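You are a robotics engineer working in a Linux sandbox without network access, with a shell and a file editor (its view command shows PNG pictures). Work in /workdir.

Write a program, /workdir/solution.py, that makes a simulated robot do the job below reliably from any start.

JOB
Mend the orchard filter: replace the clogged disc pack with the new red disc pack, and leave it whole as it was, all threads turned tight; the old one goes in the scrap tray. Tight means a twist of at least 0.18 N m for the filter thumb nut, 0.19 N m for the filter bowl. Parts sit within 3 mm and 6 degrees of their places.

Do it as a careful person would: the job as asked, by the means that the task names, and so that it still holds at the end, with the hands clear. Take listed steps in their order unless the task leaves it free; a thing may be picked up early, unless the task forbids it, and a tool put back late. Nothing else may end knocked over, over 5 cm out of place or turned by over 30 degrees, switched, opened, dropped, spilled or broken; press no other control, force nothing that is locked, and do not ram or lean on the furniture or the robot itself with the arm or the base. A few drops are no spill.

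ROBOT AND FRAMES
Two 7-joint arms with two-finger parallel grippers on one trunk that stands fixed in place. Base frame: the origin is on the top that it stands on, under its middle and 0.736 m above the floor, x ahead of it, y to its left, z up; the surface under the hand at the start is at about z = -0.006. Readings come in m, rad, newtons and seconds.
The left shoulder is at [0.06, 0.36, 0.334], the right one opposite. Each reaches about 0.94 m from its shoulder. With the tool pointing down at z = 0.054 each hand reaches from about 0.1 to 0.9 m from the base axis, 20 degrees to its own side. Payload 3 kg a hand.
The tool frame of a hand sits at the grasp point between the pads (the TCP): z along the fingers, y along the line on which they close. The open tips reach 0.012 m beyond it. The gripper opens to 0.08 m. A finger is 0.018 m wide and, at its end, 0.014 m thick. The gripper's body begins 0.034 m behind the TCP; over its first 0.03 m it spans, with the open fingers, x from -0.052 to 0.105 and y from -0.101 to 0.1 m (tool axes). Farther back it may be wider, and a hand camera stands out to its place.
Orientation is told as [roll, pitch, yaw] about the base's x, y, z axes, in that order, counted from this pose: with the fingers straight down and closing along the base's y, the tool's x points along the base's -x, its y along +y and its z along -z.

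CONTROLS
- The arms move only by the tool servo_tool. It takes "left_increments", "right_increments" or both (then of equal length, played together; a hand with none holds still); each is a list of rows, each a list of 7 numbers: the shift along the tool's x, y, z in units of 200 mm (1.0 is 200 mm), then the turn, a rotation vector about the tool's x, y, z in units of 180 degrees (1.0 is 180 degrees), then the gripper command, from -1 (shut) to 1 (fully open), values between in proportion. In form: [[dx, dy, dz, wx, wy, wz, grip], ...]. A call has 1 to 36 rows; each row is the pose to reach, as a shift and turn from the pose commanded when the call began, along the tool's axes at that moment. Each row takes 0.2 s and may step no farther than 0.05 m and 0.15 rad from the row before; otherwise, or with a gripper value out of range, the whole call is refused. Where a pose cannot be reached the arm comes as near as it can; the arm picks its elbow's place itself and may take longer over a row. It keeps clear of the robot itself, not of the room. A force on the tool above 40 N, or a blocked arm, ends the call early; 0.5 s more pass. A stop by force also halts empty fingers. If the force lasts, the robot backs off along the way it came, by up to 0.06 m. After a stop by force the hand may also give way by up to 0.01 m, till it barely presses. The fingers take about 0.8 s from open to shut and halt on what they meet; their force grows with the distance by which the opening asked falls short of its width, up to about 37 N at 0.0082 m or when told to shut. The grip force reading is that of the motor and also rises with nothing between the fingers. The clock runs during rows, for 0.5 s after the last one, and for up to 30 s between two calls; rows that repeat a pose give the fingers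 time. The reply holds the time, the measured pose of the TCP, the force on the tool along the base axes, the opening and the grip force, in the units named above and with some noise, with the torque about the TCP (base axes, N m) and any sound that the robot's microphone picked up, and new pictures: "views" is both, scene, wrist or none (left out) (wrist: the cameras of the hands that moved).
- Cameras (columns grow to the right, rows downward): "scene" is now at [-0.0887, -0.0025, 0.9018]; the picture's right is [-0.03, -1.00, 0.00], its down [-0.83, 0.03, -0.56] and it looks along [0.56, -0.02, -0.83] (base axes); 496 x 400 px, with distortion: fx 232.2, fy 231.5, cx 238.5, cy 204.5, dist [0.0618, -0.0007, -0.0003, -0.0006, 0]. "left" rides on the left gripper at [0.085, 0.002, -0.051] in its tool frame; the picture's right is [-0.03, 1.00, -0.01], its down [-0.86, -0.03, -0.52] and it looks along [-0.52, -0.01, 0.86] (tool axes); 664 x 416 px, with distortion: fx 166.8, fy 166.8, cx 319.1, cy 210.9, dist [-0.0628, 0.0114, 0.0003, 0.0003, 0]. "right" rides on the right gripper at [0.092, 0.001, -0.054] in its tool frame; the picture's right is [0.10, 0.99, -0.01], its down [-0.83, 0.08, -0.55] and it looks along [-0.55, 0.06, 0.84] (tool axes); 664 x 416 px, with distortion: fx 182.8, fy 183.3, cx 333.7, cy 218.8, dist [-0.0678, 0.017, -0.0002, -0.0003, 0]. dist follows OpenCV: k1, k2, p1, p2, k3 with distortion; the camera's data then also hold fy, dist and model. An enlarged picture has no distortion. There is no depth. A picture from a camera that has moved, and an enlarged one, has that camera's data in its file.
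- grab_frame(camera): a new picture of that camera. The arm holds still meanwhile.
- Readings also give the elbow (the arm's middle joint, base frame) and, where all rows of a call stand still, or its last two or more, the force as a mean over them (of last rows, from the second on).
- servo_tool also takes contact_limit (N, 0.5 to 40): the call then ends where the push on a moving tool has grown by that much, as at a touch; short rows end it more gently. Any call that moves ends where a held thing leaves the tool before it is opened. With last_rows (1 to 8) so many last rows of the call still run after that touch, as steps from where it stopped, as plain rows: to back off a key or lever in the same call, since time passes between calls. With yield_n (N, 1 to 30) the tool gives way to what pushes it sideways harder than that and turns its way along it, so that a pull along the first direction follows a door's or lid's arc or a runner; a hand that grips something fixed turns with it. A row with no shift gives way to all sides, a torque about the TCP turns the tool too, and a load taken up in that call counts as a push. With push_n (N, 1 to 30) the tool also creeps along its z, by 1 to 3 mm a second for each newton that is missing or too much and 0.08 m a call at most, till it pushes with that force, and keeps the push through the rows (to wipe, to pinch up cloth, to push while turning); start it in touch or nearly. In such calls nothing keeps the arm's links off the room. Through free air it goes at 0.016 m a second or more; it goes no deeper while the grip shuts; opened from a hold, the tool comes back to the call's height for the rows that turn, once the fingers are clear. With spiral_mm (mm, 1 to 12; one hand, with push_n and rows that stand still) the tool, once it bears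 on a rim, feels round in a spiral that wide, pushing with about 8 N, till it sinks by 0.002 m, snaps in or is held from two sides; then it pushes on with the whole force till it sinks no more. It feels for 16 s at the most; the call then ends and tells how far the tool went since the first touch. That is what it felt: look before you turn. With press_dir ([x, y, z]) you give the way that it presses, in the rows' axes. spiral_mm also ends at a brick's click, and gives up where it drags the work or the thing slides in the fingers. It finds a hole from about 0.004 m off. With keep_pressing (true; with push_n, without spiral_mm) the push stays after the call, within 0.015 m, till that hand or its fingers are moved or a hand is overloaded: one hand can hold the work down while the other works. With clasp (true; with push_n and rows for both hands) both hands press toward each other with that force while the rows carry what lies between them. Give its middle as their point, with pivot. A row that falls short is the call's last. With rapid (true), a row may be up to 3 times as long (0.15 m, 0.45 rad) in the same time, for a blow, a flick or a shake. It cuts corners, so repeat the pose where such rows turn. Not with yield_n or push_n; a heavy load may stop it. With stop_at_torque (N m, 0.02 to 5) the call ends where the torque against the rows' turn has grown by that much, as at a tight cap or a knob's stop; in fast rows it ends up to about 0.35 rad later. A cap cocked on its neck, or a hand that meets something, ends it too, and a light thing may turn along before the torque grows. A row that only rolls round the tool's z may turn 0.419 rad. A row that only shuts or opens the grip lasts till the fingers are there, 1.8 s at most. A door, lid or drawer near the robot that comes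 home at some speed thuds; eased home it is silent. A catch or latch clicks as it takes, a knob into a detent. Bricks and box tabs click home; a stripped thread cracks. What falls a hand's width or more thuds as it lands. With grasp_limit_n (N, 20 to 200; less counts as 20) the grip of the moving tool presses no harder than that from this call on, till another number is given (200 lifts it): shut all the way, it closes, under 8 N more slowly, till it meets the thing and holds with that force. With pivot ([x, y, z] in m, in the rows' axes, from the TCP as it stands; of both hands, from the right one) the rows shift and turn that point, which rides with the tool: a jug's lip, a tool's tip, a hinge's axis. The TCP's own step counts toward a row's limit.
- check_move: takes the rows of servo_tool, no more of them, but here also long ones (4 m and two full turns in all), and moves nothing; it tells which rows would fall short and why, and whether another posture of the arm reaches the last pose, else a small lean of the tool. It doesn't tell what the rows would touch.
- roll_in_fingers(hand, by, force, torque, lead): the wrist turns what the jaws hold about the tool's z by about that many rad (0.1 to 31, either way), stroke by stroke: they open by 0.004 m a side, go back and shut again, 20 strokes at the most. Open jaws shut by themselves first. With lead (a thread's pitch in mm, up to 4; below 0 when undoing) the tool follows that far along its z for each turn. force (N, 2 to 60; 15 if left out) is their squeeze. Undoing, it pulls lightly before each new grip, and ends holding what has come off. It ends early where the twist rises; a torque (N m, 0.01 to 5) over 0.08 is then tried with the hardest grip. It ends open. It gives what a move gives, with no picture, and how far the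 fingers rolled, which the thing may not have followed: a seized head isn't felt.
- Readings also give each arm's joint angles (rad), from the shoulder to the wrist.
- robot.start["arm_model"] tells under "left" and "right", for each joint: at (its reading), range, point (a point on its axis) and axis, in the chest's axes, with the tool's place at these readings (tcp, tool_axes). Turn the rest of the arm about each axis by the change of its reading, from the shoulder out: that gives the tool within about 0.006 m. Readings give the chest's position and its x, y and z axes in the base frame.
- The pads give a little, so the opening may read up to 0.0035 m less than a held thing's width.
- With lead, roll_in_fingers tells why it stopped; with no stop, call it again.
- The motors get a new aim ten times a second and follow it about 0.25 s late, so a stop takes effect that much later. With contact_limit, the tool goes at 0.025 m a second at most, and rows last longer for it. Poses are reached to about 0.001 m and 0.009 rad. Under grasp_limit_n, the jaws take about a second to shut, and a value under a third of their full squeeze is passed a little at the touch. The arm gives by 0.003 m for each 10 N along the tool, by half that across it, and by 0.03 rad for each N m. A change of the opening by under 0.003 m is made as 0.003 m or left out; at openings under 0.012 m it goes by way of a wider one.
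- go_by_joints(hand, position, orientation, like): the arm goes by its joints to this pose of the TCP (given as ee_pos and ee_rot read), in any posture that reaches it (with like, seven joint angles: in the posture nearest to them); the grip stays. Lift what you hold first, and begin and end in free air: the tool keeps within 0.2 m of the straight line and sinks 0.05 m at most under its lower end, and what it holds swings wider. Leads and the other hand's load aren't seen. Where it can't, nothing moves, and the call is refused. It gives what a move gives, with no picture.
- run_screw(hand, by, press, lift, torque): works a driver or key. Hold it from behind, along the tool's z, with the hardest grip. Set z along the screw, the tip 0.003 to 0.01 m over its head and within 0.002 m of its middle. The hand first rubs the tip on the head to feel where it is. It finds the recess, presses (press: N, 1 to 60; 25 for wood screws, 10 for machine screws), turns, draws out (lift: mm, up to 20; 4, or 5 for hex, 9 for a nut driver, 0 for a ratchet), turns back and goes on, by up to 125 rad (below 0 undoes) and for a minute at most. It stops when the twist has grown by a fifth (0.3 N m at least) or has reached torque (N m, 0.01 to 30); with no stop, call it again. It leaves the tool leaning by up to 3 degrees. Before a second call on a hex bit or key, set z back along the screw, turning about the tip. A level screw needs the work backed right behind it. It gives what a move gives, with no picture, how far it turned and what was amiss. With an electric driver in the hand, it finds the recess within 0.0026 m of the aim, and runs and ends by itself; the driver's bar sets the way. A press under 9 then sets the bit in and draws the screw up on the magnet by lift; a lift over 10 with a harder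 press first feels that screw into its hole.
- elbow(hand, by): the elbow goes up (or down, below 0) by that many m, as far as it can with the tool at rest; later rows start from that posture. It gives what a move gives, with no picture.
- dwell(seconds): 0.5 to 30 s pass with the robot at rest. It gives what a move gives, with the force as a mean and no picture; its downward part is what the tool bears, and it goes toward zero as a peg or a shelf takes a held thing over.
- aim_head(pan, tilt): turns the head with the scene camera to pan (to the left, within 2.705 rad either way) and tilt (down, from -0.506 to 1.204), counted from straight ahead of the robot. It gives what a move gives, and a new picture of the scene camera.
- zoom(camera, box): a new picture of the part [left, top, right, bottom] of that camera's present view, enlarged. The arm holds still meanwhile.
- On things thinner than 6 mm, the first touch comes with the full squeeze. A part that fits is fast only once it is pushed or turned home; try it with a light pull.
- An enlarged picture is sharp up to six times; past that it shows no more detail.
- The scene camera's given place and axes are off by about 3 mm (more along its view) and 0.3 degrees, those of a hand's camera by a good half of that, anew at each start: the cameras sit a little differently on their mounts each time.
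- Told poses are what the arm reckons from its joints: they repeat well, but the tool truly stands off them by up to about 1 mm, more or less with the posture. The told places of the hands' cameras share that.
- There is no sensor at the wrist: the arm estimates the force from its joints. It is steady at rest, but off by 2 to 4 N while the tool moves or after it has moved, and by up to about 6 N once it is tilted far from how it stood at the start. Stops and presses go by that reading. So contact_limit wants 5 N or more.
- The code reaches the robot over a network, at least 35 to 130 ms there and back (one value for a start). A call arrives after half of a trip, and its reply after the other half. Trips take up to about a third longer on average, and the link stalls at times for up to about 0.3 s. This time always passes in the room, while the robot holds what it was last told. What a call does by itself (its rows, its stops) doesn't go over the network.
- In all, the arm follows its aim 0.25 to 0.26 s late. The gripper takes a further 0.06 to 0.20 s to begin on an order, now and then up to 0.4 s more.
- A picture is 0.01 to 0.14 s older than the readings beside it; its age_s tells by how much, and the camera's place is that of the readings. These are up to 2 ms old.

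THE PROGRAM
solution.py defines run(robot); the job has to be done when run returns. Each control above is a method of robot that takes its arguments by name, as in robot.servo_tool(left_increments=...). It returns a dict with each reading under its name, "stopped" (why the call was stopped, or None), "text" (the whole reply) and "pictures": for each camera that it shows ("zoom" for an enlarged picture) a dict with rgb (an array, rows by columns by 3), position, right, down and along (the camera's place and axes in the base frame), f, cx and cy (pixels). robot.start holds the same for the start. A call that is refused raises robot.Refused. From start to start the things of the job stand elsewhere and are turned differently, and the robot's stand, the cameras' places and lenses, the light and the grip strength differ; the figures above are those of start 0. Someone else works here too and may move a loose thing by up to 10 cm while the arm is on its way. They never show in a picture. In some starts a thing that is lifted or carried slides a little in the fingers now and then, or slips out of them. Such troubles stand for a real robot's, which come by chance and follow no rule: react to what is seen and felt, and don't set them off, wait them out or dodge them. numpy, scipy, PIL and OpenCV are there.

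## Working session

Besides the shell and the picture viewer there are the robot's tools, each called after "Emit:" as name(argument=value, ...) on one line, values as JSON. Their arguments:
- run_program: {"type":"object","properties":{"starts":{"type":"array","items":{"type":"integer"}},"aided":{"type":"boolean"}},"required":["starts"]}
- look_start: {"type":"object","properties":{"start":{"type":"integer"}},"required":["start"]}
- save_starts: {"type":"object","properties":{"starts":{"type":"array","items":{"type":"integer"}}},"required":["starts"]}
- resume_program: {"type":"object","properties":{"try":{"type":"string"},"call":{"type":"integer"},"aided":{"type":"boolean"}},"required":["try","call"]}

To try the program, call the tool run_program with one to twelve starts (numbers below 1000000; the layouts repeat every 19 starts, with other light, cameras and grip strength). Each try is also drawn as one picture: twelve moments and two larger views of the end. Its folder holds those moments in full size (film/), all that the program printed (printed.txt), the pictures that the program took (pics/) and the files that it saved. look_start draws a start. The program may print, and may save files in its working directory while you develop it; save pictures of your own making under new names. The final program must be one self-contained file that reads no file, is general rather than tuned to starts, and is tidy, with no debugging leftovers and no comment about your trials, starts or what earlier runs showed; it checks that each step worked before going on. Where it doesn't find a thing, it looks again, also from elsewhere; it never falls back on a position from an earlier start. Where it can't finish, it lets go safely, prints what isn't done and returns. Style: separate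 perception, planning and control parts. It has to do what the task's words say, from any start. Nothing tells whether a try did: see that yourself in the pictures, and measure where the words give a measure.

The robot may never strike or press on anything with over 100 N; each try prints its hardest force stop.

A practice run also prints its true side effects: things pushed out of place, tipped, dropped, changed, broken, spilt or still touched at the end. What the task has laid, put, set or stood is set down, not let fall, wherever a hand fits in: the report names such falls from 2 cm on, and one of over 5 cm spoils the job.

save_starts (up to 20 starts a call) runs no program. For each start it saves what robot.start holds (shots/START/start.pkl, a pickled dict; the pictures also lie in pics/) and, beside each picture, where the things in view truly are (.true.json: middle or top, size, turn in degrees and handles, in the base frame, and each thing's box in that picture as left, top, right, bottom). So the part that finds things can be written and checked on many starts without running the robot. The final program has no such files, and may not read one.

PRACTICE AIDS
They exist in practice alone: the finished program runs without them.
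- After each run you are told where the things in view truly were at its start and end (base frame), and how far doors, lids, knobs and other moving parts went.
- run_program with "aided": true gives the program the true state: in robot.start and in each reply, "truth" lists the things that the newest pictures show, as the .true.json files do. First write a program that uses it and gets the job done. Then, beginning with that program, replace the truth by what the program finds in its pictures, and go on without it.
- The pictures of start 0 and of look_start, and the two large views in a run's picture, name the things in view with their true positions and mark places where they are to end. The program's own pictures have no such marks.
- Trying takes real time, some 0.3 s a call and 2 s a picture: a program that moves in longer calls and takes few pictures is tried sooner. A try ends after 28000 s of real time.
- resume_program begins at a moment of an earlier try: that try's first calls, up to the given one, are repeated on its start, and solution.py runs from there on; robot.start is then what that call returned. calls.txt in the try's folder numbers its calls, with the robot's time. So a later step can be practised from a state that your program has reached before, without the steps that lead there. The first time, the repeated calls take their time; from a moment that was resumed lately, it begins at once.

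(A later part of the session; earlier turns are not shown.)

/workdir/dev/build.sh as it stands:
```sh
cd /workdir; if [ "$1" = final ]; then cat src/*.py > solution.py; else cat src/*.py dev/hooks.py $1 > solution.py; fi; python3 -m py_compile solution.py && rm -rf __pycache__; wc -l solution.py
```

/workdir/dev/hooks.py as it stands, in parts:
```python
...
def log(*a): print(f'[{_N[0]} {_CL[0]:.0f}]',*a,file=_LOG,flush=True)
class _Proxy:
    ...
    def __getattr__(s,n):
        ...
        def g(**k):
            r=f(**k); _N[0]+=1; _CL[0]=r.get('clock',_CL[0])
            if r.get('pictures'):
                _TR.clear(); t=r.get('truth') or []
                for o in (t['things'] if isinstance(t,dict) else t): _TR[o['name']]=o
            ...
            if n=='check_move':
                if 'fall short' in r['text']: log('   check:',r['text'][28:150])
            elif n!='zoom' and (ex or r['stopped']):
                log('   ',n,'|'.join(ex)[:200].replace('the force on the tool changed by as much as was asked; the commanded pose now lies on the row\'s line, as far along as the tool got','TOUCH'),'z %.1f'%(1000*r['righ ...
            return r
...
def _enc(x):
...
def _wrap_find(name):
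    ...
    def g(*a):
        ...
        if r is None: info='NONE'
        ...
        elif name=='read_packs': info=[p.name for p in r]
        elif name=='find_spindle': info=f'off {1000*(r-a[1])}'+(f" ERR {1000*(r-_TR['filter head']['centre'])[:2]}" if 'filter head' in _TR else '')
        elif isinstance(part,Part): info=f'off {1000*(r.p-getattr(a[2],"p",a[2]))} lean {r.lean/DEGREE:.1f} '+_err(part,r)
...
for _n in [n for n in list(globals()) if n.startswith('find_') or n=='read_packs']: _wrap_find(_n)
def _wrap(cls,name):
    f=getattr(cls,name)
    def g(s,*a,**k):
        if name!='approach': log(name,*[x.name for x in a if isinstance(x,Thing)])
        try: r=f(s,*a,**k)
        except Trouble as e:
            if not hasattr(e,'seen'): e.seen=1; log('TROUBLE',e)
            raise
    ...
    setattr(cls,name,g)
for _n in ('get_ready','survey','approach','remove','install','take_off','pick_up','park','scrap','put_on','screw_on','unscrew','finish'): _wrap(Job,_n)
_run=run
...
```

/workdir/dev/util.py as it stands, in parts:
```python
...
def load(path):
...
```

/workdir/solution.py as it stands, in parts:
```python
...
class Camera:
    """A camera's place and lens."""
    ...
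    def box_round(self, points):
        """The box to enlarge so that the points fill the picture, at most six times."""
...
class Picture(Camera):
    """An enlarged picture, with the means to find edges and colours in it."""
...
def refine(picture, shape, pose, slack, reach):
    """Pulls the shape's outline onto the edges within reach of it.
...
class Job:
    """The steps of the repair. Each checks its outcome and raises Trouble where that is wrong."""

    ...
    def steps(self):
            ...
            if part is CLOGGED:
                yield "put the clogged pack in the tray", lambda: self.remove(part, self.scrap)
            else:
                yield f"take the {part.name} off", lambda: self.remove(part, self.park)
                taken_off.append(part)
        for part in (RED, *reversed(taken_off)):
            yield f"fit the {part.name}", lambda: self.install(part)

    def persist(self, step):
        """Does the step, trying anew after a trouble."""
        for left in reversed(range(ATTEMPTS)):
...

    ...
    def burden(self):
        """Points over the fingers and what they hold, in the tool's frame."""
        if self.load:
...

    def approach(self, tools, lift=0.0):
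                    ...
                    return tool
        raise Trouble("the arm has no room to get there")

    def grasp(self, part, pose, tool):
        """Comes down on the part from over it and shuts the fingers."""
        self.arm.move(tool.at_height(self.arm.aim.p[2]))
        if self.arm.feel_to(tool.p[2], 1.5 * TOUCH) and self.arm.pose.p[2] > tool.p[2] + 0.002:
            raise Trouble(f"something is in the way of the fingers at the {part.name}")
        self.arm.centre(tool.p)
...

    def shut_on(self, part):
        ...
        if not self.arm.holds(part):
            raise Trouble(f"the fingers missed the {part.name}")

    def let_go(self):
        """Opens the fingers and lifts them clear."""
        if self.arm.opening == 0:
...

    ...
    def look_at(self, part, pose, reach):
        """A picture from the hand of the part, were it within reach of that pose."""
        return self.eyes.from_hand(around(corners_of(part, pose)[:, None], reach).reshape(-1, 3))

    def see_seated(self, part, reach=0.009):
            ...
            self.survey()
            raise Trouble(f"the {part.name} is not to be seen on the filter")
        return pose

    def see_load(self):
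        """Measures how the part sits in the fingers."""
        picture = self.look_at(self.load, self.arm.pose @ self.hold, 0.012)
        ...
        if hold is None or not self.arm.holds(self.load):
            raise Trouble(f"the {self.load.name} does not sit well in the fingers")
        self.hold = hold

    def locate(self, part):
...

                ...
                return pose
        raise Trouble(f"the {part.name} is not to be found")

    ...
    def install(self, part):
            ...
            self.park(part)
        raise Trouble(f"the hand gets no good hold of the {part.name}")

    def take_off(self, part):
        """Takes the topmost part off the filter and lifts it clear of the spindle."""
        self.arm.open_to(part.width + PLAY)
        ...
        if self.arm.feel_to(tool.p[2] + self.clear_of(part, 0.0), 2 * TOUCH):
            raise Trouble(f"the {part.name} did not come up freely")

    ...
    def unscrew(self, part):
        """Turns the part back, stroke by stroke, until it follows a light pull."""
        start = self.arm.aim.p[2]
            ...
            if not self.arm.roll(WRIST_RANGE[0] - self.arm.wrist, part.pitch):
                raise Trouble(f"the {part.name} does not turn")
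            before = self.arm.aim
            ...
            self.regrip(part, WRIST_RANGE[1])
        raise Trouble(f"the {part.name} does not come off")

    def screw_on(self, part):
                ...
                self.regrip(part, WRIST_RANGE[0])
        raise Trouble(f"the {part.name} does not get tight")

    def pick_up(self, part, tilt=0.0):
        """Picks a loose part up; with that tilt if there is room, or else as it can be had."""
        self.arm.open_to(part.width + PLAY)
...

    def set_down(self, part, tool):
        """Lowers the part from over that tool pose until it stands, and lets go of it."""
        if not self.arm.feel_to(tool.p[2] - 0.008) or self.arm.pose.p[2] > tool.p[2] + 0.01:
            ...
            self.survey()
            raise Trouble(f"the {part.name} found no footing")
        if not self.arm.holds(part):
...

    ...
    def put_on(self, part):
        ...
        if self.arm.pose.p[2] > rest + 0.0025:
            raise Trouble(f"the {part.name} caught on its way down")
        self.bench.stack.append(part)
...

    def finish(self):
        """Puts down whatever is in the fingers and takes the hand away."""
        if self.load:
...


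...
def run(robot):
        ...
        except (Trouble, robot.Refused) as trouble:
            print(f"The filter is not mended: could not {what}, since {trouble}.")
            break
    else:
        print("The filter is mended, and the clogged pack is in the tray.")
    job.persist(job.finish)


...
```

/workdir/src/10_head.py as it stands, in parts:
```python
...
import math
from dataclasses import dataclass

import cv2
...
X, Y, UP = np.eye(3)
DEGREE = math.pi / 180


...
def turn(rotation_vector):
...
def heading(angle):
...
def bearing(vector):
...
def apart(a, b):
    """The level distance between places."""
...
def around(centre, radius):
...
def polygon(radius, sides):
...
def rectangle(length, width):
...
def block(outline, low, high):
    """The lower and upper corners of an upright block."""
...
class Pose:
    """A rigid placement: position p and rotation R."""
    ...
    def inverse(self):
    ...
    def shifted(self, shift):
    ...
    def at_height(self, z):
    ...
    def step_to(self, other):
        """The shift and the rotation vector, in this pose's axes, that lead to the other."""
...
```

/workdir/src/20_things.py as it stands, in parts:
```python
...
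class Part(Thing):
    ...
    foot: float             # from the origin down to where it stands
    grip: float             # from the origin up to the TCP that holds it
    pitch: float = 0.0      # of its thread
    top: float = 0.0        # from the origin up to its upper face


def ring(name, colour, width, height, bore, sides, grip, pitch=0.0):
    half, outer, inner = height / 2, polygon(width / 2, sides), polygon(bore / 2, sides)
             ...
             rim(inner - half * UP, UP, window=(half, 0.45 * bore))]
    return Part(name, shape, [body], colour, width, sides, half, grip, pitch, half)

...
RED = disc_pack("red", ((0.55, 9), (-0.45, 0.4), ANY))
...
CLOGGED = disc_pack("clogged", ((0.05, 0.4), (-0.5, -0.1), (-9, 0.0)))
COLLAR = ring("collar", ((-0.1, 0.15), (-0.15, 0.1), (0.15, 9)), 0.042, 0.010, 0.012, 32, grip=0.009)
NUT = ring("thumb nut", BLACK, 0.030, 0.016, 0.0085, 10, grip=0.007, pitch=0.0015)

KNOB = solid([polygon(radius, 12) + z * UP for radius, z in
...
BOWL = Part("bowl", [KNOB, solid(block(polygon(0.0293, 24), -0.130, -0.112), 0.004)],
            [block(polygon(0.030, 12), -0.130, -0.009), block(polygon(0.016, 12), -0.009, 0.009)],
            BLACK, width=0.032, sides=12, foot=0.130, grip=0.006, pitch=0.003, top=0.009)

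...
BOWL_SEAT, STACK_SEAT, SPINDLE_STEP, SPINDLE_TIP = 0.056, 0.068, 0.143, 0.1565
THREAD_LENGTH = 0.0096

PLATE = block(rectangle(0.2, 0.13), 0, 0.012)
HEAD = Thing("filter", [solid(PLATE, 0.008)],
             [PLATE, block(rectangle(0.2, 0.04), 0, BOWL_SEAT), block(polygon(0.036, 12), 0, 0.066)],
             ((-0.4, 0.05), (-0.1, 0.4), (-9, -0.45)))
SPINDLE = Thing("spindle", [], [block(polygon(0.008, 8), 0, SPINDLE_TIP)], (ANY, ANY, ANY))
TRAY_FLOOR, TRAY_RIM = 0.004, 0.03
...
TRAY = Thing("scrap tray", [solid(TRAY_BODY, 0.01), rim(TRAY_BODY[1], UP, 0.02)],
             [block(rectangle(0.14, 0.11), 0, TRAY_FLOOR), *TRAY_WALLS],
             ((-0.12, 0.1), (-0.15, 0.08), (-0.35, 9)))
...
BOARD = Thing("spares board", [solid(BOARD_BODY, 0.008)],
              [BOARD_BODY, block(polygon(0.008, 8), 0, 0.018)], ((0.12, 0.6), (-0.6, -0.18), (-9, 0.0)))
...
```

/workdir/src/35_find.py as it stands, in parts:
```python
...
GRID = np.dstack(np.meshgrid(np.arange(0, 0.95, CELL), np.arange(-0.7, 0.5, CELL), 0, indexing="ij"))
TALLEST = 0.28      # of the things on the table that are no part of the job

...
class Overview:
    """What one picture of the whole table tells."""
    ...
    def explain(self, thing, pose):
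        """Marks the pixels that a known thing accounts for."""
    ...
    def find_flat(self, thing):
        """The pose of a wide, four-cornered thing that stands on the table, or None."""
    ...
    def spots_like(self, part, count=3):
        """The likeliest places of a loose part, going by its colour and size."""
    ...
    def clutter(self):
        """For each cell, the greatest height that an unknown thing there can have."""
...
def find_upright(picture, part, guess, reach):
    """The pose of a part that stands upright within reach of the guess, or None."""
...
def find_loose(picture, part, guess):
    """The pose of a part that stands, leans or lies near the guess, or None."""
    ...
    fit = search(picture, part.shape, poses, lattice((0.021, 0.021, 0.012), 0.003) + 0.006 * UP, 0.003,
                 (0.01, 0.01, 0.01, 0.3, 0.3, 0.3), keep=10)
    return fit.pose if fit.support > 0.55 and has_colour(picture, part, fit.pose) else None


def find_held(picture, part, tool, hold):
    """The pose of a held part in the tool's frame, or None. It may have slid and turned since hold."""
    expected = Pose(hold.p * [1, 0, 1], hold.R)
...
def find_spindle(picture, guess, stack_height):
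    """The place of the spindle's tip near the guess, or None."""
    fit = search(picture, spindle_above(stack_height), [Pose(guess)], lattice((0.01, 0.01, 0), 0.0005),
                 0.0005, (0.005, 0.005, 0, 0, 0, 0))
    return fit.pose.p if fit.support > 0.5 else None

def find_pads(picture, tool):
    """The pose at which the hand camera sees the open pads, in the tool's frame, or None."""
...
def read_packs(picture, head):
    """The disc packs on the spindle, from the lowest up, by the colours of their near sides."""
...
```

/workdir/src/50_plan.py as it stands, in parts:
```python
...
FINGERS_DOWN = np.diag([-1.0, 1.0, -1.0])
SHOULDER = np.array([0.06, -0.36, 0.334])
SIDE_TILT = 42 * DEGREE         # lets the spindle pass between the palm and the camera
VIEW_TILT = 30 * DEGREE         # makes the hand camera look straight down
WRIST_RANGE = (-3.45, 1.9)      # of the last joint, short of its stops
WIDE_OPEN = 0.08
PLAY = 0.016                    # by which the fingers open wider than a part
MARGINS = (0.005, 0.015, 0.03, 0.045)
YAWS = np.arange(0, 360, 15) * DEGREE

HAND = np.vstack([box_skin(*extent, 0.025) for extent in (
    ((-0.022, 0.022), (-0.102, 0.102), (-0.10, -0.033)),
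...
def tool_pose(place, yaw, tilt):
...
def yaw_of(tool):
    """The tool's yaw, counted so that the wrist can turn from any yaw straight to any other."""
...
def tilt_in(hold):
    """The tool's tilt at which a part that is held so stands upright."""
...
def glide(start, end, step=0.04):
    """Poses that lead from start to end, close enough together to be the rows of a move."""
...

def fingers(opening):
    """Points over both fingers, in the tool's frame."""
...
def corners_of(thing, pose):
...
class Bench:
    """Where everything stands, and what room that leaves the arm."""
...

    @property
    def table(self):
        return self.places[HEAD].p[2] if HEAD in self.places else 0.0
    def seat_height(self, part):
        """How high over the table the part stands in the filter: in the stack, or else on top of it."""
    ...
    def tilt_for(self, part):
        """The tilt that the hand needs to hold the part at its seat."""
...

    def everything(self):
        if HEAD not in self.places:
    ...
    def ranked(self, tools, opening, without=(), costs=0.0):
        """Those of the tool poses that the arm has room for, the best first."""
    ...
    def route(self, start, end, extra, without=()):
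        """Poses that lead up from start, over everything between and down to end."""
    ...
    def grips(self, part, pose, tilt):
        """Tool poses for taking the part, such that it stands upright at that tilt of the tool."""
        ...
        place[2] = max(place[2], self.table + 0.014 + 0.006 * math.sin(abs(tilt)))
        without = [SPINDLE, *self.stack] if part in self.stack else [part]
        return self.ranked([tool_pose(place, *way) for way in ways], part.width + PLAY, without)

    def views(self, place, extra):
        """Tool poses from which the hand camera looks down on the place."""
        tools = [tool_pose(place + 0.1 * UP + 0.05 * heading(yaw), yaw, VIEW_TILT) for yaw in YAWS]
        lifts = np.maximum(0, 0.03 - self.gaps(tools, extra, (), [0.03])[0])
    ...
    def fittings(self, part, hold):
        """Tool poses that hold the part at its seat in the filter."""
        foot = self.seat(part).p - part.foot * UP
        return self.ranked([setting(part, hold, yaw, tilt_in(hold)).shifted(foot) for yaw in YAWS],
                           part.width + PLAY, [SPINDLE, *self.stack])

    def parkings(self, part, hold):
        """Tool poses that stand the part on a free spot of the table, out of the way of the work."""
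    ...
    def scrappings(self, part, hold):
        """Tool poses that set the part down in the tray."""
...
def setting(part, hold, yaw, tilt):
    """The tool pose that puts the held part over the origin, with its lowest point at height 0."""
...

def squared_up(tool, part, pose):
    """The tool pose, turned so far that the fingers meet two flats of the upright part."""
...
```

View /workdir/my/show.png

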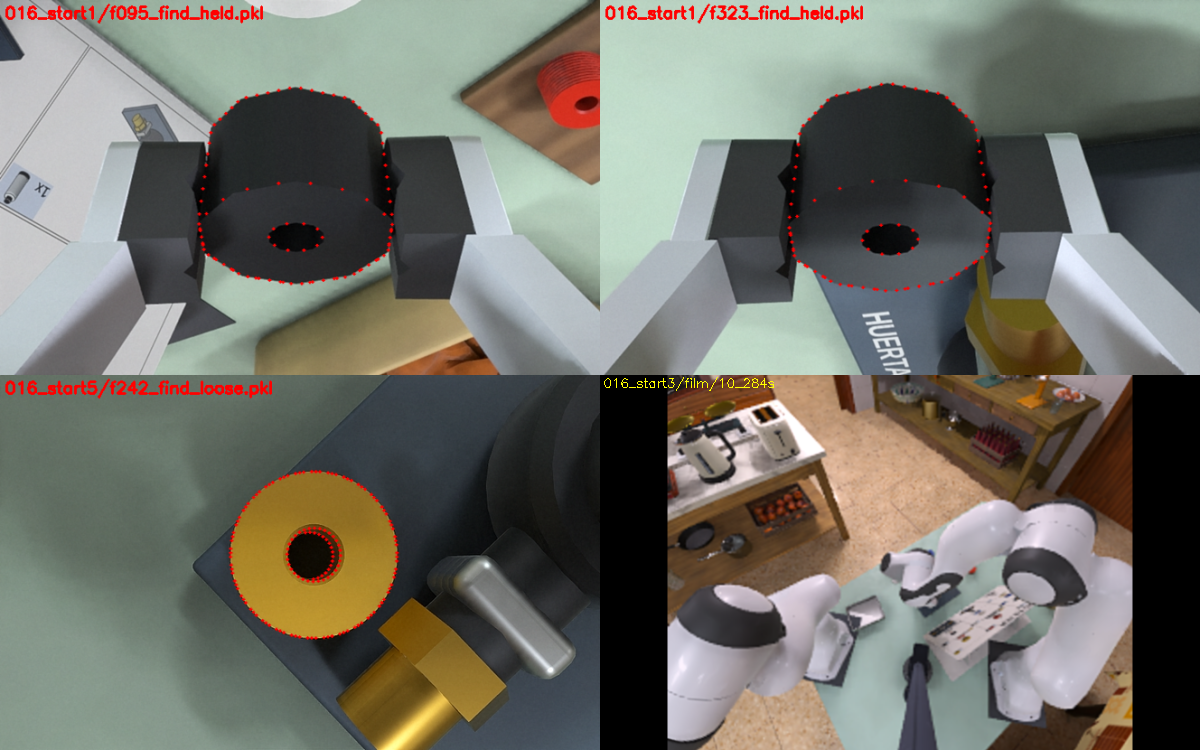

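```bash
cd /workdir && cp -r src dev/src_v1 && cat > src/70_control.py <<'E'
# ==================================================================================================
# Control
# ==================================================================================================

TOUCH = 6           # N, at which a careful move ends
HOVER = 0.05
ATTEMPTS = 6
ASIDE = tool_pose([0.40, -0.60, 0.42], 0, 0)
IDLE = tool_pose([-0.04, 0.85, 0.45], 100 * DEGREE, 0)


class Trouble(Exception):
    """A step has not worked out."""


class NoRoom(Trouble):
    """The arm can take none of the poses that would serve."""


class Arm:
    """Moves one arm and keeps its latest readings."""

    def __init__(self, robot, side):
        self.robot, self.side = robot, side
        self.reply = robot.start
        self.aim = self.pose        # the pose last commanded
        self.opening = WIDE_OPEN    # the opening last commanded

    def reading(self, name):
        return self.reply[f"{self.side}_{name}"]

    @property
    def pose(self):
        turned = Rotation.from_euler("xyz", self.reading("ee_rot")).as_matrix()
        return Pose(self.reading("ee_pos"), turned @ FINGERS_DOWN)

    @property
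    def wrist(self):
        return self.reading("joint angles")[6]

    def _rows(self, steps):
        grip = 2 * self.opening / WIDE_OPEN - 1
        rows = [[*shift / 0.2, *rotation / math.pi, grip] for shift, rotation in steps]
        return {f"{self.side}_increments": np.array(rows).tolist()}

    def _play(self, steps, **options):
        """Plays steps from the aim, and tells whether they all ran."""
        self.reply = self.robot.servo_tool(**self._rows(steps), **options)
        stopped = self.reply["stopped"] or ""
        shift, rotation = steps[-1]
        self.aim = self.aim @ Pose(shift, turn(rotation))
        if not stopped and self.aim.is_near(self.pose, 0.008, 0.04):
            return True
        self.aim = self.aim.at_height(self.pose.p[2]) if "row's line" in stopped else self.pose
        if "left the tool" in stopped:
            raise Trouble("a part slipped out of the fingers")
        return False

    def follow(self, path, **options):
        """Moves through the poses, and tells whether it got to the end."""
        return all(self._play([self.aim.step_to(tool) for tool in path[k:k + 22]], **options)
                   for k in range(0, len(path), 22))

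    def can_follow(self, path):
        stride = math.ceil(len(path) / 36)
        rows = self._rows(self.aim.step_to(tool) for tool in path[::-stride][::-1])
        return f"{self.side} hand would fall short" not in self.robot.check_move(**rows)

    def travel(self, path):
        if not self.follow(path):
            raise Trouble("the arm was held up")

    def move(self, tool, step=0.02):
        self.travel(glide(self.aim, tool, step))

    def rise(self, height):
        self.move(self.aim.shifted(height * UP))

    def feel_to(self, z, limit=TOUCH):
        """Moves straight up or down to that height, and tells whether a touch ended it sooner."""
        goal = self.aim.at_height(z)
        near = goal.shifted(np.clip(self.aim.p[2] - z, 0, 0.01) * UP)
        path = glide(self.aim, near, 0.005) + glide(near, goal, 0.002)
        return not self.follow(path, contact_limit=limit)

    def centre(self, place, point=(0, 0, 0)):
        """Works off the arm's slack until a point in the tool's frame is right over the place."""
        for gain in (1.0, 0.6, 0.5, 0.5):
            error = (place - self.pose @ point) * LEVEL
            if np.linalg.norm(error) < 0.00035:
                break
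            self.move(self.aim.shifted(gain * error))

    def keep_elbow_up(self):
        if abs(self.reading("joint angles")[2]) > 0.7:
            self.reply = self.robot.elbow(hand=self.side, by=0.1)
            self.aim = self.pose

    def roll(self, angle, pitch=0.0, **options):
        """Turns about the tool's z, following a thread, and tells whether it got to the end."""
        angles = np.linspace(0, angle, math.ceil(abs(angle) / 0.4 + 0.01) + 1)[1:]
        return self._play([(a * pitch / (2 * math.pi) * UP, a * UP) for a in angles], **options)

    def mean_twist(self, angle):
        """Turns in small steps and gives the mean of the torque readings, since each one is rough."""
        twists = []
        for _ in range(10):
            self.roll(angle / 10)
            twists.append(self.reading("torque")[2])
        return np.mean(twists)

    def open_to(self, opening):
        self.opening = opening
        self.rest()

    def rest(self):
        self._play([(0 * UP, 0 * UP)])

    def holds(self, part):
        return self.opening == 0 and abs(self.reading("grip_width") - part.width + 0.001) < 0.004


class Eyes:
    """Takes enlarged pictures and makes up for the cameras' being off their told places."""

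    def __init__(self, robot, arm):
        self.robot, self.arm = robot, arm
        self.scene_camera = Camera(robot.start["pictures"]["scene"])
        self.hand_camera = Camera(robot.start["pictures"][arm.side])
        self.hand_camera.pose = arm.pose.inverse() @ self.hand_camera.pose
        self.mount = self.hand_camera.pose      # where the hand camera truly sits on the tool
        self.scene_error = np.zeros(3)

    def from_head(self, points):
        reply = self.robot.zoom(camera="scene", box=self.scene_camera.box_round(points))
        picture = Picture(reply["pictures"]["zoom"])
        picture.pose = picture.pose.shifted(-self.scene_error)
        return picture

    def from_hand(self, points):
        self.arm.rest()
        box = self.hand_camera.box_round(self.arm.pose.inverse() @ points)
        picture = Picture(self.robot.zoom(camera=self.arm.side, box=box)["pictures"]["zoom"])
        picture.pose = self.arm.pose @ self.mount
        return picture

    def calibrate(self):
        """Finds out where the hand camera sits by a look at the open fingers."""
        picture = self.from_hand(self.arm.pose @ block(rectangle(0.02, 0.115), -0.01, 0.012))
        pads = find_pads(picture, self.arm.pose)
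        if pads is not None:
            self.mount = pads.inverse() @ self.mount
        return pads is not None


E
cat > src/80_job.py <<'E'
class Job:
    """The steps of the repair. Each checks its outcome and raises Trouble where that is wrong."""

    def __init__(self, robot):
        self.robot = robot
        self.arm, self.idle_arm = Arm(robot, "right"), Arm(robot, "left")
        self.eyes = Eyes(robot, self.arm)
        self.bench = Bench()
        self.overview = None    # the latest from the head
        self.load = None        # the part in the fingers
        self.hold = None        # its pose in the tool's frame

    def steps(self):
        """The whole job, as a series of what is to be done and the call that does it."""
        yield "find the filter and the tray", self.get_ready
        taken_off = []
        while (part := self.bench.stack[-1]) is not CLOGGED:
            yield f"take the {part.name} off", partial(self.remove, part)
            taken_off.append(part)
        yield "put the clogged pack in the tray", self.discard
        for part in (RED, *reversed(taken_off)):
            yield f"fit the {part.name}", partial(self.install, part)

    def persist(self, step):
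        """Does the step, trying anew after a trouble."""
        for left in reversed(range(ATTEMPTS)):
            try:
                return step()
            except (Trouble, self.robot.Refused) as trouble:
                self.recover()
                if not left:
                    raise
                print(f"Trying again, since {trouble}.")

    def recover(self):
        """Notes where a part was lost, and frees the fingers unless they carry one."""
        if self.load and not self.arm.holds(self.load):
            self.bench.places[self.load] = Pose(self.arm.pose.p).at_height(self.bench.table)
            self.load = None
        if not self.load:
            self.let_go()

    # ---- getting about ----

    def burden(self):
        """Points over the fingers and what they hold, in the tool's frame."""
        if self.load:
            return np.vstack([fingers(self.load.width), corners_of(self.load, self.hold)])
        return fingers(self.arm.opening)

    def approach(self, tools, lift=0.0, back=0.0):
        """Goes so far over and behind the first of the tool poses that is in reach, and returns that."""
        self.arm.keep_elbow_up()
        tried = []
        for tool in tools:
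            if len(tried) < 40 and not any(tool.is_near(other, 0.02, 0.2) for other in tried):
                tried.append(tool)
                over = tool.shifted(lift * UP)
                end = over.shifted(-back * heading(yaw_of(tool)))
                path = self.bench.route(self.arm.aim, end, self.burden())
                if self.arm.can_follow(path + glide(over, tool)):
                    self.arm.travel(path)
                    return tool
        raise NoRoom("the arm has no room to get there")

    def grasp(self, part, pose, tool):
        """Comes down on the part from over it and shuts the fingers."""
        self.arm.move(tool.at_height(self.arm.aim.p[2]))
        if self.arm.feel_to(tool.p[2], 1.5 * TOUCH) and self.arm.pose.p[2] > tool.p[2] + 0.002:
            raise Trouble(f"something is in the way of the fingers at the {part.name}")
        self.arm.centre(tool.p)
        self.hold = self.arm.pose.inverse() @ pose
        self.shut_on(part)

    def shut_on(self, part):
        self.arm.open_to(0)
        if not self.arm.holds(part):
            raise Trouble(f"the fingers missed the {part.name}")

    def let_go(self):
        """Opens the fingers and lifts them clear."""
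        if self.arm.opening == 0:
            self.arm.open_to(min(WIDE_OPEN, self.arm.reading("grip_width") + PLAY))
        self.load = None
        self.arm.rise(HOVER)

    # ---- looking ----

    def look_from_head(self):
        self.approach([ASIDE])
        return Overview(self.eyes.from_head(TABLE_AREA), self.bench.table)

    def look_from_above(self, place):
        self.approach(self.bench.views(place, 0.26, self.burden()))
        return Overview(self.eyes.from_hand(place + polygon(0.17, 8)), self.bench.table)

    def overviews(self, place):
        """Looks for something from over the place, then from the head, then from all round."""
        yield self.look_from_above(place)
        yield self.look_from_head()
        for spot in sorted(LOOKOUTS, key=lambda spot: apart(spot, place)):
            yield self.look_from_above(spot)

    def survey(self):
        """Notes where the filter, the tray and everything that could be in the way stands."""
        self.overview = self.look_from_head()
        places = self.bench.places
        for thing in (HEAD, BOARD, TRAY):
            pose = self.overview.find_flat(thing)
            for spot in [] if thing is BOARD else LOOKOUTS:
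                pose = pose or self.look_from_above(spot).find_flat(thing)
            if pose is None and thing is not BOARD:
                raise Trouble(f"the {thing.name} is not to be seen")
            if pose and (thing not in places or apart(pose.p, places[thing].p) > 0.008):
                places[thing] = pose
            self.note_clutter()

    def note_clutter(self):
        for thing, pose in self.bench.everything().items():
            self.overview.explain(thing, pose)
        self.bench.clutter, self.bench.on_table = self.overview.clutter(), self.overview.on_table

    def look_at(self, part, pose, reach):
        """A picture from the hand of the part, were it within reach of that pose."""
        return self.eyes.from_hand(around(corners_of(part, pose)[:, None], reach))

    def see_seated(self, part, reach=0.009):
        """Goes over the part's seat and returns the part's pose there, or None."""
        self.arm.open_to(part.width + PLAY)
        seat = self.bench.seat(part)
        self.approach(self.bench.grips(part, seat, self.bench.tilt_for(part)), self.bench.lift_for(part))
        guess = seat.p + part.thread / 2 * UP
        return find_upright(self.eyes.from_hand(around(guess, 0.024 + reach)), part, guess, reach)

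    def see_spindle(self):
        """Checks from beside it that the filter stands where it is thought to."""
        head = self.bench.places[HEAD]
        tip = head.p + SPINDLE_TIP * UP
        picture = self.eyes.from_hand(around(tip, 0.03))
        if NUT in self.bench.stack:
            pose = find_upright(picture, NUT, self.bench.seat(NUT).p, 0.009)
        else:
            pose = find_spindle(picture, tip, self.bench.seat_height(NUT))
        if pose is None:
            self.survey()
            raise Trouble("the filter is not where it stood")
        if apart(pose.p, head.p) > 0.0015:
            self.bench.shift_filter((pose.p - head.p) * LEVEL)

    def see_load(self):
        """Measures how the part sits in the fingers."""
        picture = self.look_at(self.load, self.arm.pose @ self.hold, 0.012)
        hold = find_held(picture, self.load, self.arm.pose, self.hold)
        if hold is None or not self.arm.holds(self.load):
            raise Trouble(f"the {self.load.name} does not sit well in the fingers")
        self.hold = hold

    def guesses(self, part):
        """Places to look for a loose part: where it was last, then wherever its colour shows."""
        last = self.bench.places.get(part)
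        if last:
            yield last.p
            del self.bench.places[part]
        for overview in self.overviews((last or self.bench.places[HEAD]).p):
            yield from overview.spots_like(part)

    def locate(self, part):
        """The pose of a loose part."""
        for guess in self.guesses(part):
            with suppress(NoRoom):
                self.approach(self.bench.views(guess, 0.1, self.burden()))
                pose = find_loose(self.look_at(part, Pose(guess), 0.03), part, guess)
                if pose:
                    self.bench.places[part] = pose
                    self.note_clutter()
                    return pose
        raise Trouble(f"the {part.name} is not to be found")

    def fell_on_spindle(self, part):
        """Tells whether a part that was lost over the filter is on it, and notes that."""
        last = self.bench.places.get(part)
        if last and apart(last.p, self.bench.places[HEAD].p) < 0.04 and self.see_seated(part):
            del self.bench.places[part]
            self.bench.stack.append(part)
        return part in self.bench.stack

    # ---- the steps ----

    def get_ready(self):
        """Parks the idle arm, surveys the table and trues both cameras up."""
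        self.idle_arm.rest()
        self.idle_arm.travel(sweep(self.idle_arm.aim, IDLE))
        self.arm.open_to(WIDE_OPEN)
        self.bench = Bench()
        self.survey()
        for spot in LOOKOUTS:
            self.approach(self.bench.views(spot, 0.26, self.burden()))
            if self.eyes.calibrate():
                break
        bowl = self.see_seated(BOWL, reach=0.024)
        if bowl is None:
            raise Trouble("the bowl is not to be seen on the filter")
        error = self.bench.seat(BOWL).p - bowl.p
        self.eyes.scene_error += error * LEVEL
        self.bench.places = {HEAD: self.bench.places[HEAD].shifted(-error)}
        self.survey()
        for spot in self.overview.spots_like(RED)[:1]:
            self.bench.places[RED] = Pose(spot)
            self.note_clutter()

    def remove(self, part):
        self.take(part)
        self.park(part)

    def discard(self):
        self.take(CLOGGED)
        self.see_load()
        try:
            tool = self.approach(self.bench.scrappings(CLOGGED, self.hold), HOVER)
        except NoRoom:
            self.park(CLOGGED)
            raise
        self.set_down(CLOGGED, tool)
        pose = self.locate(CLOGGED)
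        self.survey()
        if not self.bench.in_tray(pose):
            raise Trouble("the clogged pack does not lie in the tray")

    def install(self, part):
        if not self.fell_on_spindle(part):
            self.fetch(part)
            self.put_on(part)
        if part.pitch:
            self.screw_on(part)
        pose = self.see_fitted(part)
        if not pose.is_near(self.bench.seat(part), 0.0025):
            self.take_off(part)
            raise Trouble(f"the {part.name} was not down on its seat")

    # ---- handling the parts ----

    def see_fitted(self, part):
        """The pose of a part that has been put on; it counts as lost if it is not there."""
        pose = self.see_seated(part)
        if pose is None:
            self.survey()
            self.bench.places[self.bench.stack.pop()] = self.bench.places[HEAD]
            raise Trouble(f"the {part.name} is not to be seen on the filter")
        return pose

    def take(self, part):
        if self.fell_on_spindle(part):
            self.take_off(part)
        elif self.load is not part:
            self.pick_up(part)

    def fetch(self, part):
        """Gets hold of a loose part in the way that its seat calls for."""
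        tilt = self.bench.tilt_for(part)
        for _ in range(3):
            if self.load is not part:
                self.pick_up(part, tilt)
            if abs(tilt_in(self.hold) - tilt) < 8 * DEGREE:
                return
            self.park(part)
        raise Trouble(f"the hand gets no good hold of the {part.name}")

    def grasp_seated(self, part, pose):
        if part.pitch or apart(pose.p, self.bench.places[HEAD].p) > 0.003:
            self.bench.shift_filter((pose.p - self.bench.places[HEAD].p) * LEVEL)
        self.grasp(part, pose, Pose(pose @ (part.grip * UP), self.arm.aim.R))

    def take_off(self, part):
        """Takes the topmost part off the filter and lifts it clear of the spindle."""
        pose = self.see_seated(part)
        if pose is None:
            self.survey()
            raise Trouble(f"the {part.name} is not to be seen on the filter")
        if part is COLLAR and CLOGGED in self.bench.stack:
            self.bench.shift_filter((pose.p - self.bench.seat(part).p) * UP)
            packs = around(self.bench.seat(self.bench.stack[1]).p, 0.05)
            self.bench.stack[:3] = read_packs(self.eyes.from_hand(packs), self.bench.places[HEAD])
        hover = self.arm.aim.p[2]
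        self.grasp_seated(part, pose)
        if part.pitch:
            self.unscrew(part)
        self.load = self.bench.stack.pop()
        if self.arm.feel_to(hover, 2 * TOUCH):
            self.bench.stack.append(part)
            self.load = None
            raise Trouble(f"the {part.name} did not come up freely")

    def pick_up(self, part, tilt=0.0):
        """Picks a loose part up; with that tilt if there is room, or else as it can be had."""
        self.arm.open_to(part.width + PLAY)
        pose = self.locate(part)
        tool = self.approach([tool for choice in (tilt, *OTHER_TILTS)
                              for tool in self.bench.grips(part, pose, choice)], HOVER)
        seen = find_loose(self.look_at(part, pose, 0.012), part, pose.p)
        if seen is None:
            raise Trouble(f"the {part.name} is not where it was")
        self.bench.places[part] = seen
        self.grasp(part, seen, tool.shifted(seen.p - pose.p))
        self.load = part
        del self.bench.places[part]
        self.arm.rise(HOVER)
        self.see_load()

    def set_down(self, part, tool):
        """Lowers the part from over that tool pose until it stands, and lets go of it."""
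        if not self.arm.feel_to(tool.p[2] - 0.008) or self.arm.pose.p[2] > tool.p[2] + 0.01:
            self.arm.rise(HOVER)
            self.survey()
            raise Trouble(f"the {part.name} found no footing")
        self.bench.places[part] = self.arm.pose @ self.hold
        self.let_go()

    def park(self, part):
        self.see_load()
        self.set_down(part, self.approach(self.bench.parkings(part, self.hold), 0.04))

    def put_on(self, part):
        """Threads the held part onto the spindle, down to its seat or into the start of its thread."""
        self.approach(self.bench.fittings(part, self.hold), self.bench.lift_for(part) + 0.01, back=0.06)
        self.see_spindle()
        foot = self.bench.seat(part).p - part.foot * UP
        over_tip = (SPINDLE_TIP + 0.008 - self.bench.seat_height(part)) * UP
        tool = setting(part, self.hold, yaw_of(self.arm.aim), tilt_in(self.hold)).shifted(foot)
        self.arm.move(tool.at_height(self.arm.aim.p[2]))
        self.see_load()
        tool = setting(part, self.hold, yaw_of(self.arm.aim), tilt_in(self.hold)).shifted(foot)
        self.arm.move(tool.shifted(over_tip), 0.008)
        self.arm.centre(foot, self.hold @ (-part.foot * UP))
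        self.arm.feel_to(tool.p[2] + part.thread - 0.005)
        if self.arm.pose.p[2] > tool.p[2] + part.thread + 0.0025:
            raise Trouble(f"the {part.name} caught on its way down")
        if part.pitch:
            self.arm.travel(helix(self.arm.aim, foot, FIRST_TURN, part.pitch))
        self.bench.stack.append(part)
        self.let_go()

    # ---- the threads ----

    def regrip(self, part, wrist):
        """Lets go, turns the wrist to that angle and grips anew."""
        self.arm.open_to(part.width + 0.01)
        self.arm.roll(wrist - self.arm.wrist)
        self.shut_on(part)

    def unscrew(self, part):
        """Turns the part back, stroke by stroke, until it follows a light pull."""
        seated = self.bench.seat(part).p[2] + part.grip
        while self.arm.aim.p[2] < seated + 2 * part.thread:
            if not self.arm.roll(WRIST_RANGE[0] - self.arm.wrist, part.pitch):
                raise Trouble(f"the {part.name} does not turn")
            before = self.arm.aim
            if before.p[2] > seated + 0.5 * part.thread:
                if not self.arm.feel_to(before.p[2] + 0.007):
                    return
                self.arm.move(before)
            self.regrip(part, WRIST_RANGE[1])
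        raise Trouble(f"the {part.name} does not come off")

    def screw_on(self, part):
        """Turns the part on, stroke by stroke, until it is tight."""
        self.grasp_seated(part, self.see_fitted(part))
        seated = self.bench.seat(part).p[2] + part.grip
        for _ in range(round(2.5 * part.thread / part.pitch)):
            pitch = part.pitch if self.arm.aim.p[2] > seated - 0.001 else 0.0
            free = self.arm.roll(WRIST_RANGE[1] - self.arm.wrist, pitch, stop_at_torque=0.25)
            if (not free or not pitch) and self.arm.aim.p[2] < seated + 0.003 and self.tighten(part):
                return self.let_go()
            self.regrip(part, WRIST_RANGE[0])
        raise Trouble(f"the {part.name} does not get tight")

    def tighten(self, part):
        """Turns on slowly, and tells whether that took on average the twist that is asked for."""
        self.arm.open_to(part.width + 0.01)
        self.arm.roll(WRIST_RANGE[0] + 1 - self.arm.wrist)
        unloaded = self.arm.mean_twist(1.0)
        self.shut_on(part)
        return self.arm.mean_twist(1.0) - unloaded >= part.twist

    def finish(self):
        """Puts down whatever is in the fingers and takes the hand away."""
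        if self.load:
            self.park(self.load)
        self.approach([ASIDE])


def run(robot):
    job = Job(robot)
    for what, step in job.steps():
        try:
            job.persist(step)
        except (Trouble, robot.Refused) as trouble:
            print(f"The filter is not mended: could not {what}, since {trouble}.")
            break
    else:
        print("The filter is mended, and the clogged pack is in the tray.")
    try:
        job.persist(job.finish)
    except (Trouble, robot.Refused) as trouble:
        print(f"The hand is not clear, since {trouble}.")
E
python3 - <<'E'
def sub(p,a,b,n=1):
    s=open(p).read(); assert s.count(a)>=1,(p,a); open(p,'w').write(s.replace(a,b))
p='src/10_head.py'
sub(p,"from dataclasses import dataclass\n","from contextlib import suppress\nfrom dataclasses import dataclass\nfrom functools import partial\n")
sub(p,"DEGREE = math.pi / 180\n","LEVEL = X + Y\nDEGREE = math.pi / 180\n")
sub(p,"""    @property
    def axis(self):""","""    def is_near(self, other, distance, angle=math.inf):
        return bool(np.all(np.linalg.norm(self.step_to(other), axis=1) < (distance, angle)))

    @property
    def axis(self):""")
p='src/20_things.py'
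sub(p,"""    grip: float             # from the origin up to the TCP that holds it
    pitch: float = 0.0      # of its thread
    top: float = 0.0        # from the origin up to its upper face
""","""    top: float              # from the origin up to its upper face
    grip: float             # from the origin up to the TCP that holds it
    pitch: float = 0.0      # of its thread
    thread: float = 0.0     # the length of its thread
    twist: float = 0.0      # N m, at which it is tight
""")
sub(p,"def ring(name, colour, width, height, bore, sides, grip, pitch=0.0):","def ring(name, colour, width, height, bore, sides, **handling):")
sub(p,"width, sides, half, grip, pitch, half)","width, sides, half, half, **handling)")
sub(p,"10, grip=0.007, pitch=0.0015)","10, grip=0.007,\n           pitch=0.0015, thread=0.009, twist=0.18)")
sub(p,"foot=0.130, grip=0.006, pitch=0.003, top=0.009)","foot=0.130, top=0.009, grip=0.006,\n            pitch=0.003, thread=0.009, twist=0.19)")
sub(p,"THREAD_LENGTH = 0.0096\n","")
p='src/35_find.py'
sub(p,"TALLEST = 0.28 ","TABLE_AREA = rectangle(0.83, 1.02) + [0.465, -0.09, 0]\nTALLEST = 0.28 ")
sub(p,"""                 (0.01, 0.01, 0.01, 0.3, 0.3, 0.3), keep=10)
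""","""                 (0.01, 0.01, 0.01, 0.3, 0.3, 0.3), keep=10)
    if fit.pose.lean < 15 * DEGREE:
        level = Pose(fit.pose.p, turn(bearing(fit.pose.R[:, 0]) * UP))
        upright = refine(picture, part.shape, level, (0.01, 0.01, 0.01, 0, 0, 0.3), 0.002)
        fit = upright if upright.support > fit.support - 0.06 else fit
""")
sub(p,'''"""The place of the spindle's tip near the guess, or None."""''','''"""The pose of the spindle's tip near the guess, or None."""''')
sub(p,"    return fit.pose.p if fit.support > 0.5 else None","    return fit.pose if fit.support > 0.5 else None")
p='src/50_plan.py'
sub(p,"VIEW_TILT = 30","OTHER_TILTS = np.array([0, 20, 42, 62]) * DEGREE\nVIEW_TILT = 30")
sub(p,"WIDE_OPEN = 0.08\n","FIRST_TURN = 1.5                # that a part is turned into its thread before it is let go\nWIDE_OPEN = 0.08\n")
sub(p,"YAWS = np.arange(0, 360, 15) * DEGREE\n","YAWS = np.arange(0, 360, 15) * DEGREE\nLOOKOUTS = np.array([(0.55, -0.3, 0), (0.6, -0.05, 0), (0.45, 0.15, 0), (0.35, -0.05, 0), (0.33, -0.3, 0)])\n")
sub(p,"def fingers(opening):",'''def sweep(start, end):
    """Poses that lead straight from start to end while turning the shorter way round."""
    shift, rotation = start.step_to(end)
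    return [start @ Pose(share * shift, turn(share * rotation)) for share in np.linspace(0, 1, 41)[1:]]


def helix(start, axis, angle, pitch):
    """Poses that screw the tool down by the angle, about the vertical through a place."""
    return [Pose(axis - a * pitch / (2 * math.pi) * UP, turn(-a * UP)) @ start.shifted(-axis)
            for a in np.linspace(0, angle, math.ceil(angle / 0.125) + 1)[1:]]


def fingers(opening):''')
sub(p,"    def everything(self):",'''    def lift_for(self, part):
        """The lift from its seat that leaves the part well over the spindle and the nut."""
        return max(0.05, SPINDLE_TIP + 0.015 - self.seat_height(part))

    def shift_filter(self, shift):
        self.places[HEAD] = self.places[HEAD].shifted(shift)

    def in_tray(self, pose):
        return bool(np.all(np.abs(self.places[TRAY].inverse() @ pose.p) < (0.058, 0.043, TRAY_RIM)))

    def everything(self):''')
sub(p,"        without = [SPINDLE, *self.stack] if part in self.stack else [part]\n","        without = [part, SPINDLE, *self.stack] if apart(place, self.places[HEAD].p) < 0.01 else [part]\n")
sub(p,'''    def views(self, place, extra):
        """Tool poses from which the hand camera looks down on the place."""
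        tools = [tool_pose(place + 0.1 * UP''','''    def views(self, place, height, extra):
        """Tool poses from which the hand camera looks down on the place."""
        tools = [tool_pose(place + height * UP''')
sub(p,'''        return self.ranked([setting(part, hold, yaw, tilt_in(hold)).shifted(foot) for yaw in YAWS],
                           part.width + PLAY, [SPINDLE, *self.stack])
''','''        tools = [setting(part, hold, yaw, tilt_in(hold)).shifted(foot) for yaw in YAWS]
        if part.pitch:
            least = bearing(foot - SHOULDER) - WRIST_RANGE[1] + 1.5 * FIRST_TURN
            tools = [tool for tool in tools if yaw_of(tool) > least]
        return self.ranked(tools, part.width + PLAY, [SPINDLE, *self.stack])
''')
s=open(p).read(); s=s[:s.index("def squared_up")]; open(p,'w').write(s)
p='dev/hooks.py'
sub(p,"info=f'off {1000*(r-a[1])}'+(f\" ERR {1000*(r-_TR","info=f'off {1000*(r.p-a[1])}'+(f\" ERR {1000*(r.p-_TR")
sub(p,"'park','scrap','put_on'","'park','discard','put_on'")
sub(p,"e.seen=1; log('TROUBLE',e)","e.seen=1; log('TROUBLE',e); _dump(s)")
sub(p,"def _wrap(cls,name):","""def _dump(j):
    b=j.bench
    pickle.dump(dict(places={t.name:(p.p,p.R) for t,p in b.places.items()},stack=[t.name for t in b.stack],clutter=b.clutter.astype(np.float16),on_table=b.on_table,load=j.load and j.load.name,hold=j.hold and (j.hold.p,j.hold.R),aim=(j.arm.aim.p,j.arm.aim.R),opening=j.arm.opening,mount=(j.eyes.mount.p,j.eyes.mount.R),scene_error=j.eyes.scene_error,scene=j.overview and _enc(j.overview.picture)),open(f'b{_N[0]:03d}.pkl','wb'))
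_mt=Arm.mean_twist
def _mt2(s,a):
    r=_mt(s,a); log('    mean twist %.3f gf %.0f'%(r,s.reading('gripper_force'))); return r
Arm.mean_twist=_mt2
_ov=Overview.__init__
def _ov2(s,p,t):
    pickle.dump(('overview',[_enc(p),_enc(t)],_enc(None),dict(_TR)),open(f'f{_N[0]:03d}_overview.pkl','wb')); _ov(s,p,t)
Overview.__init__=_ov2
def _wrap(cls,name):""")
sub(p,"        if name!='approach': log(name,","        if name in ('park','put_on','pick_up','discard'): _dump(s)\n        if name!='approach': log(name,")
sub(p,"            elif n!='zoom' and","            elif n=='elbow': log('    elbow',np.array(r['right_joint angles']),r['stopped'])\n            elif n!='zoom' and")
E
sh dev/build.sh; python3 -m pyflakes solution.py 2>&1 | head
```

```text
1462 solution.py
python3.13: No module named pyflakes
```

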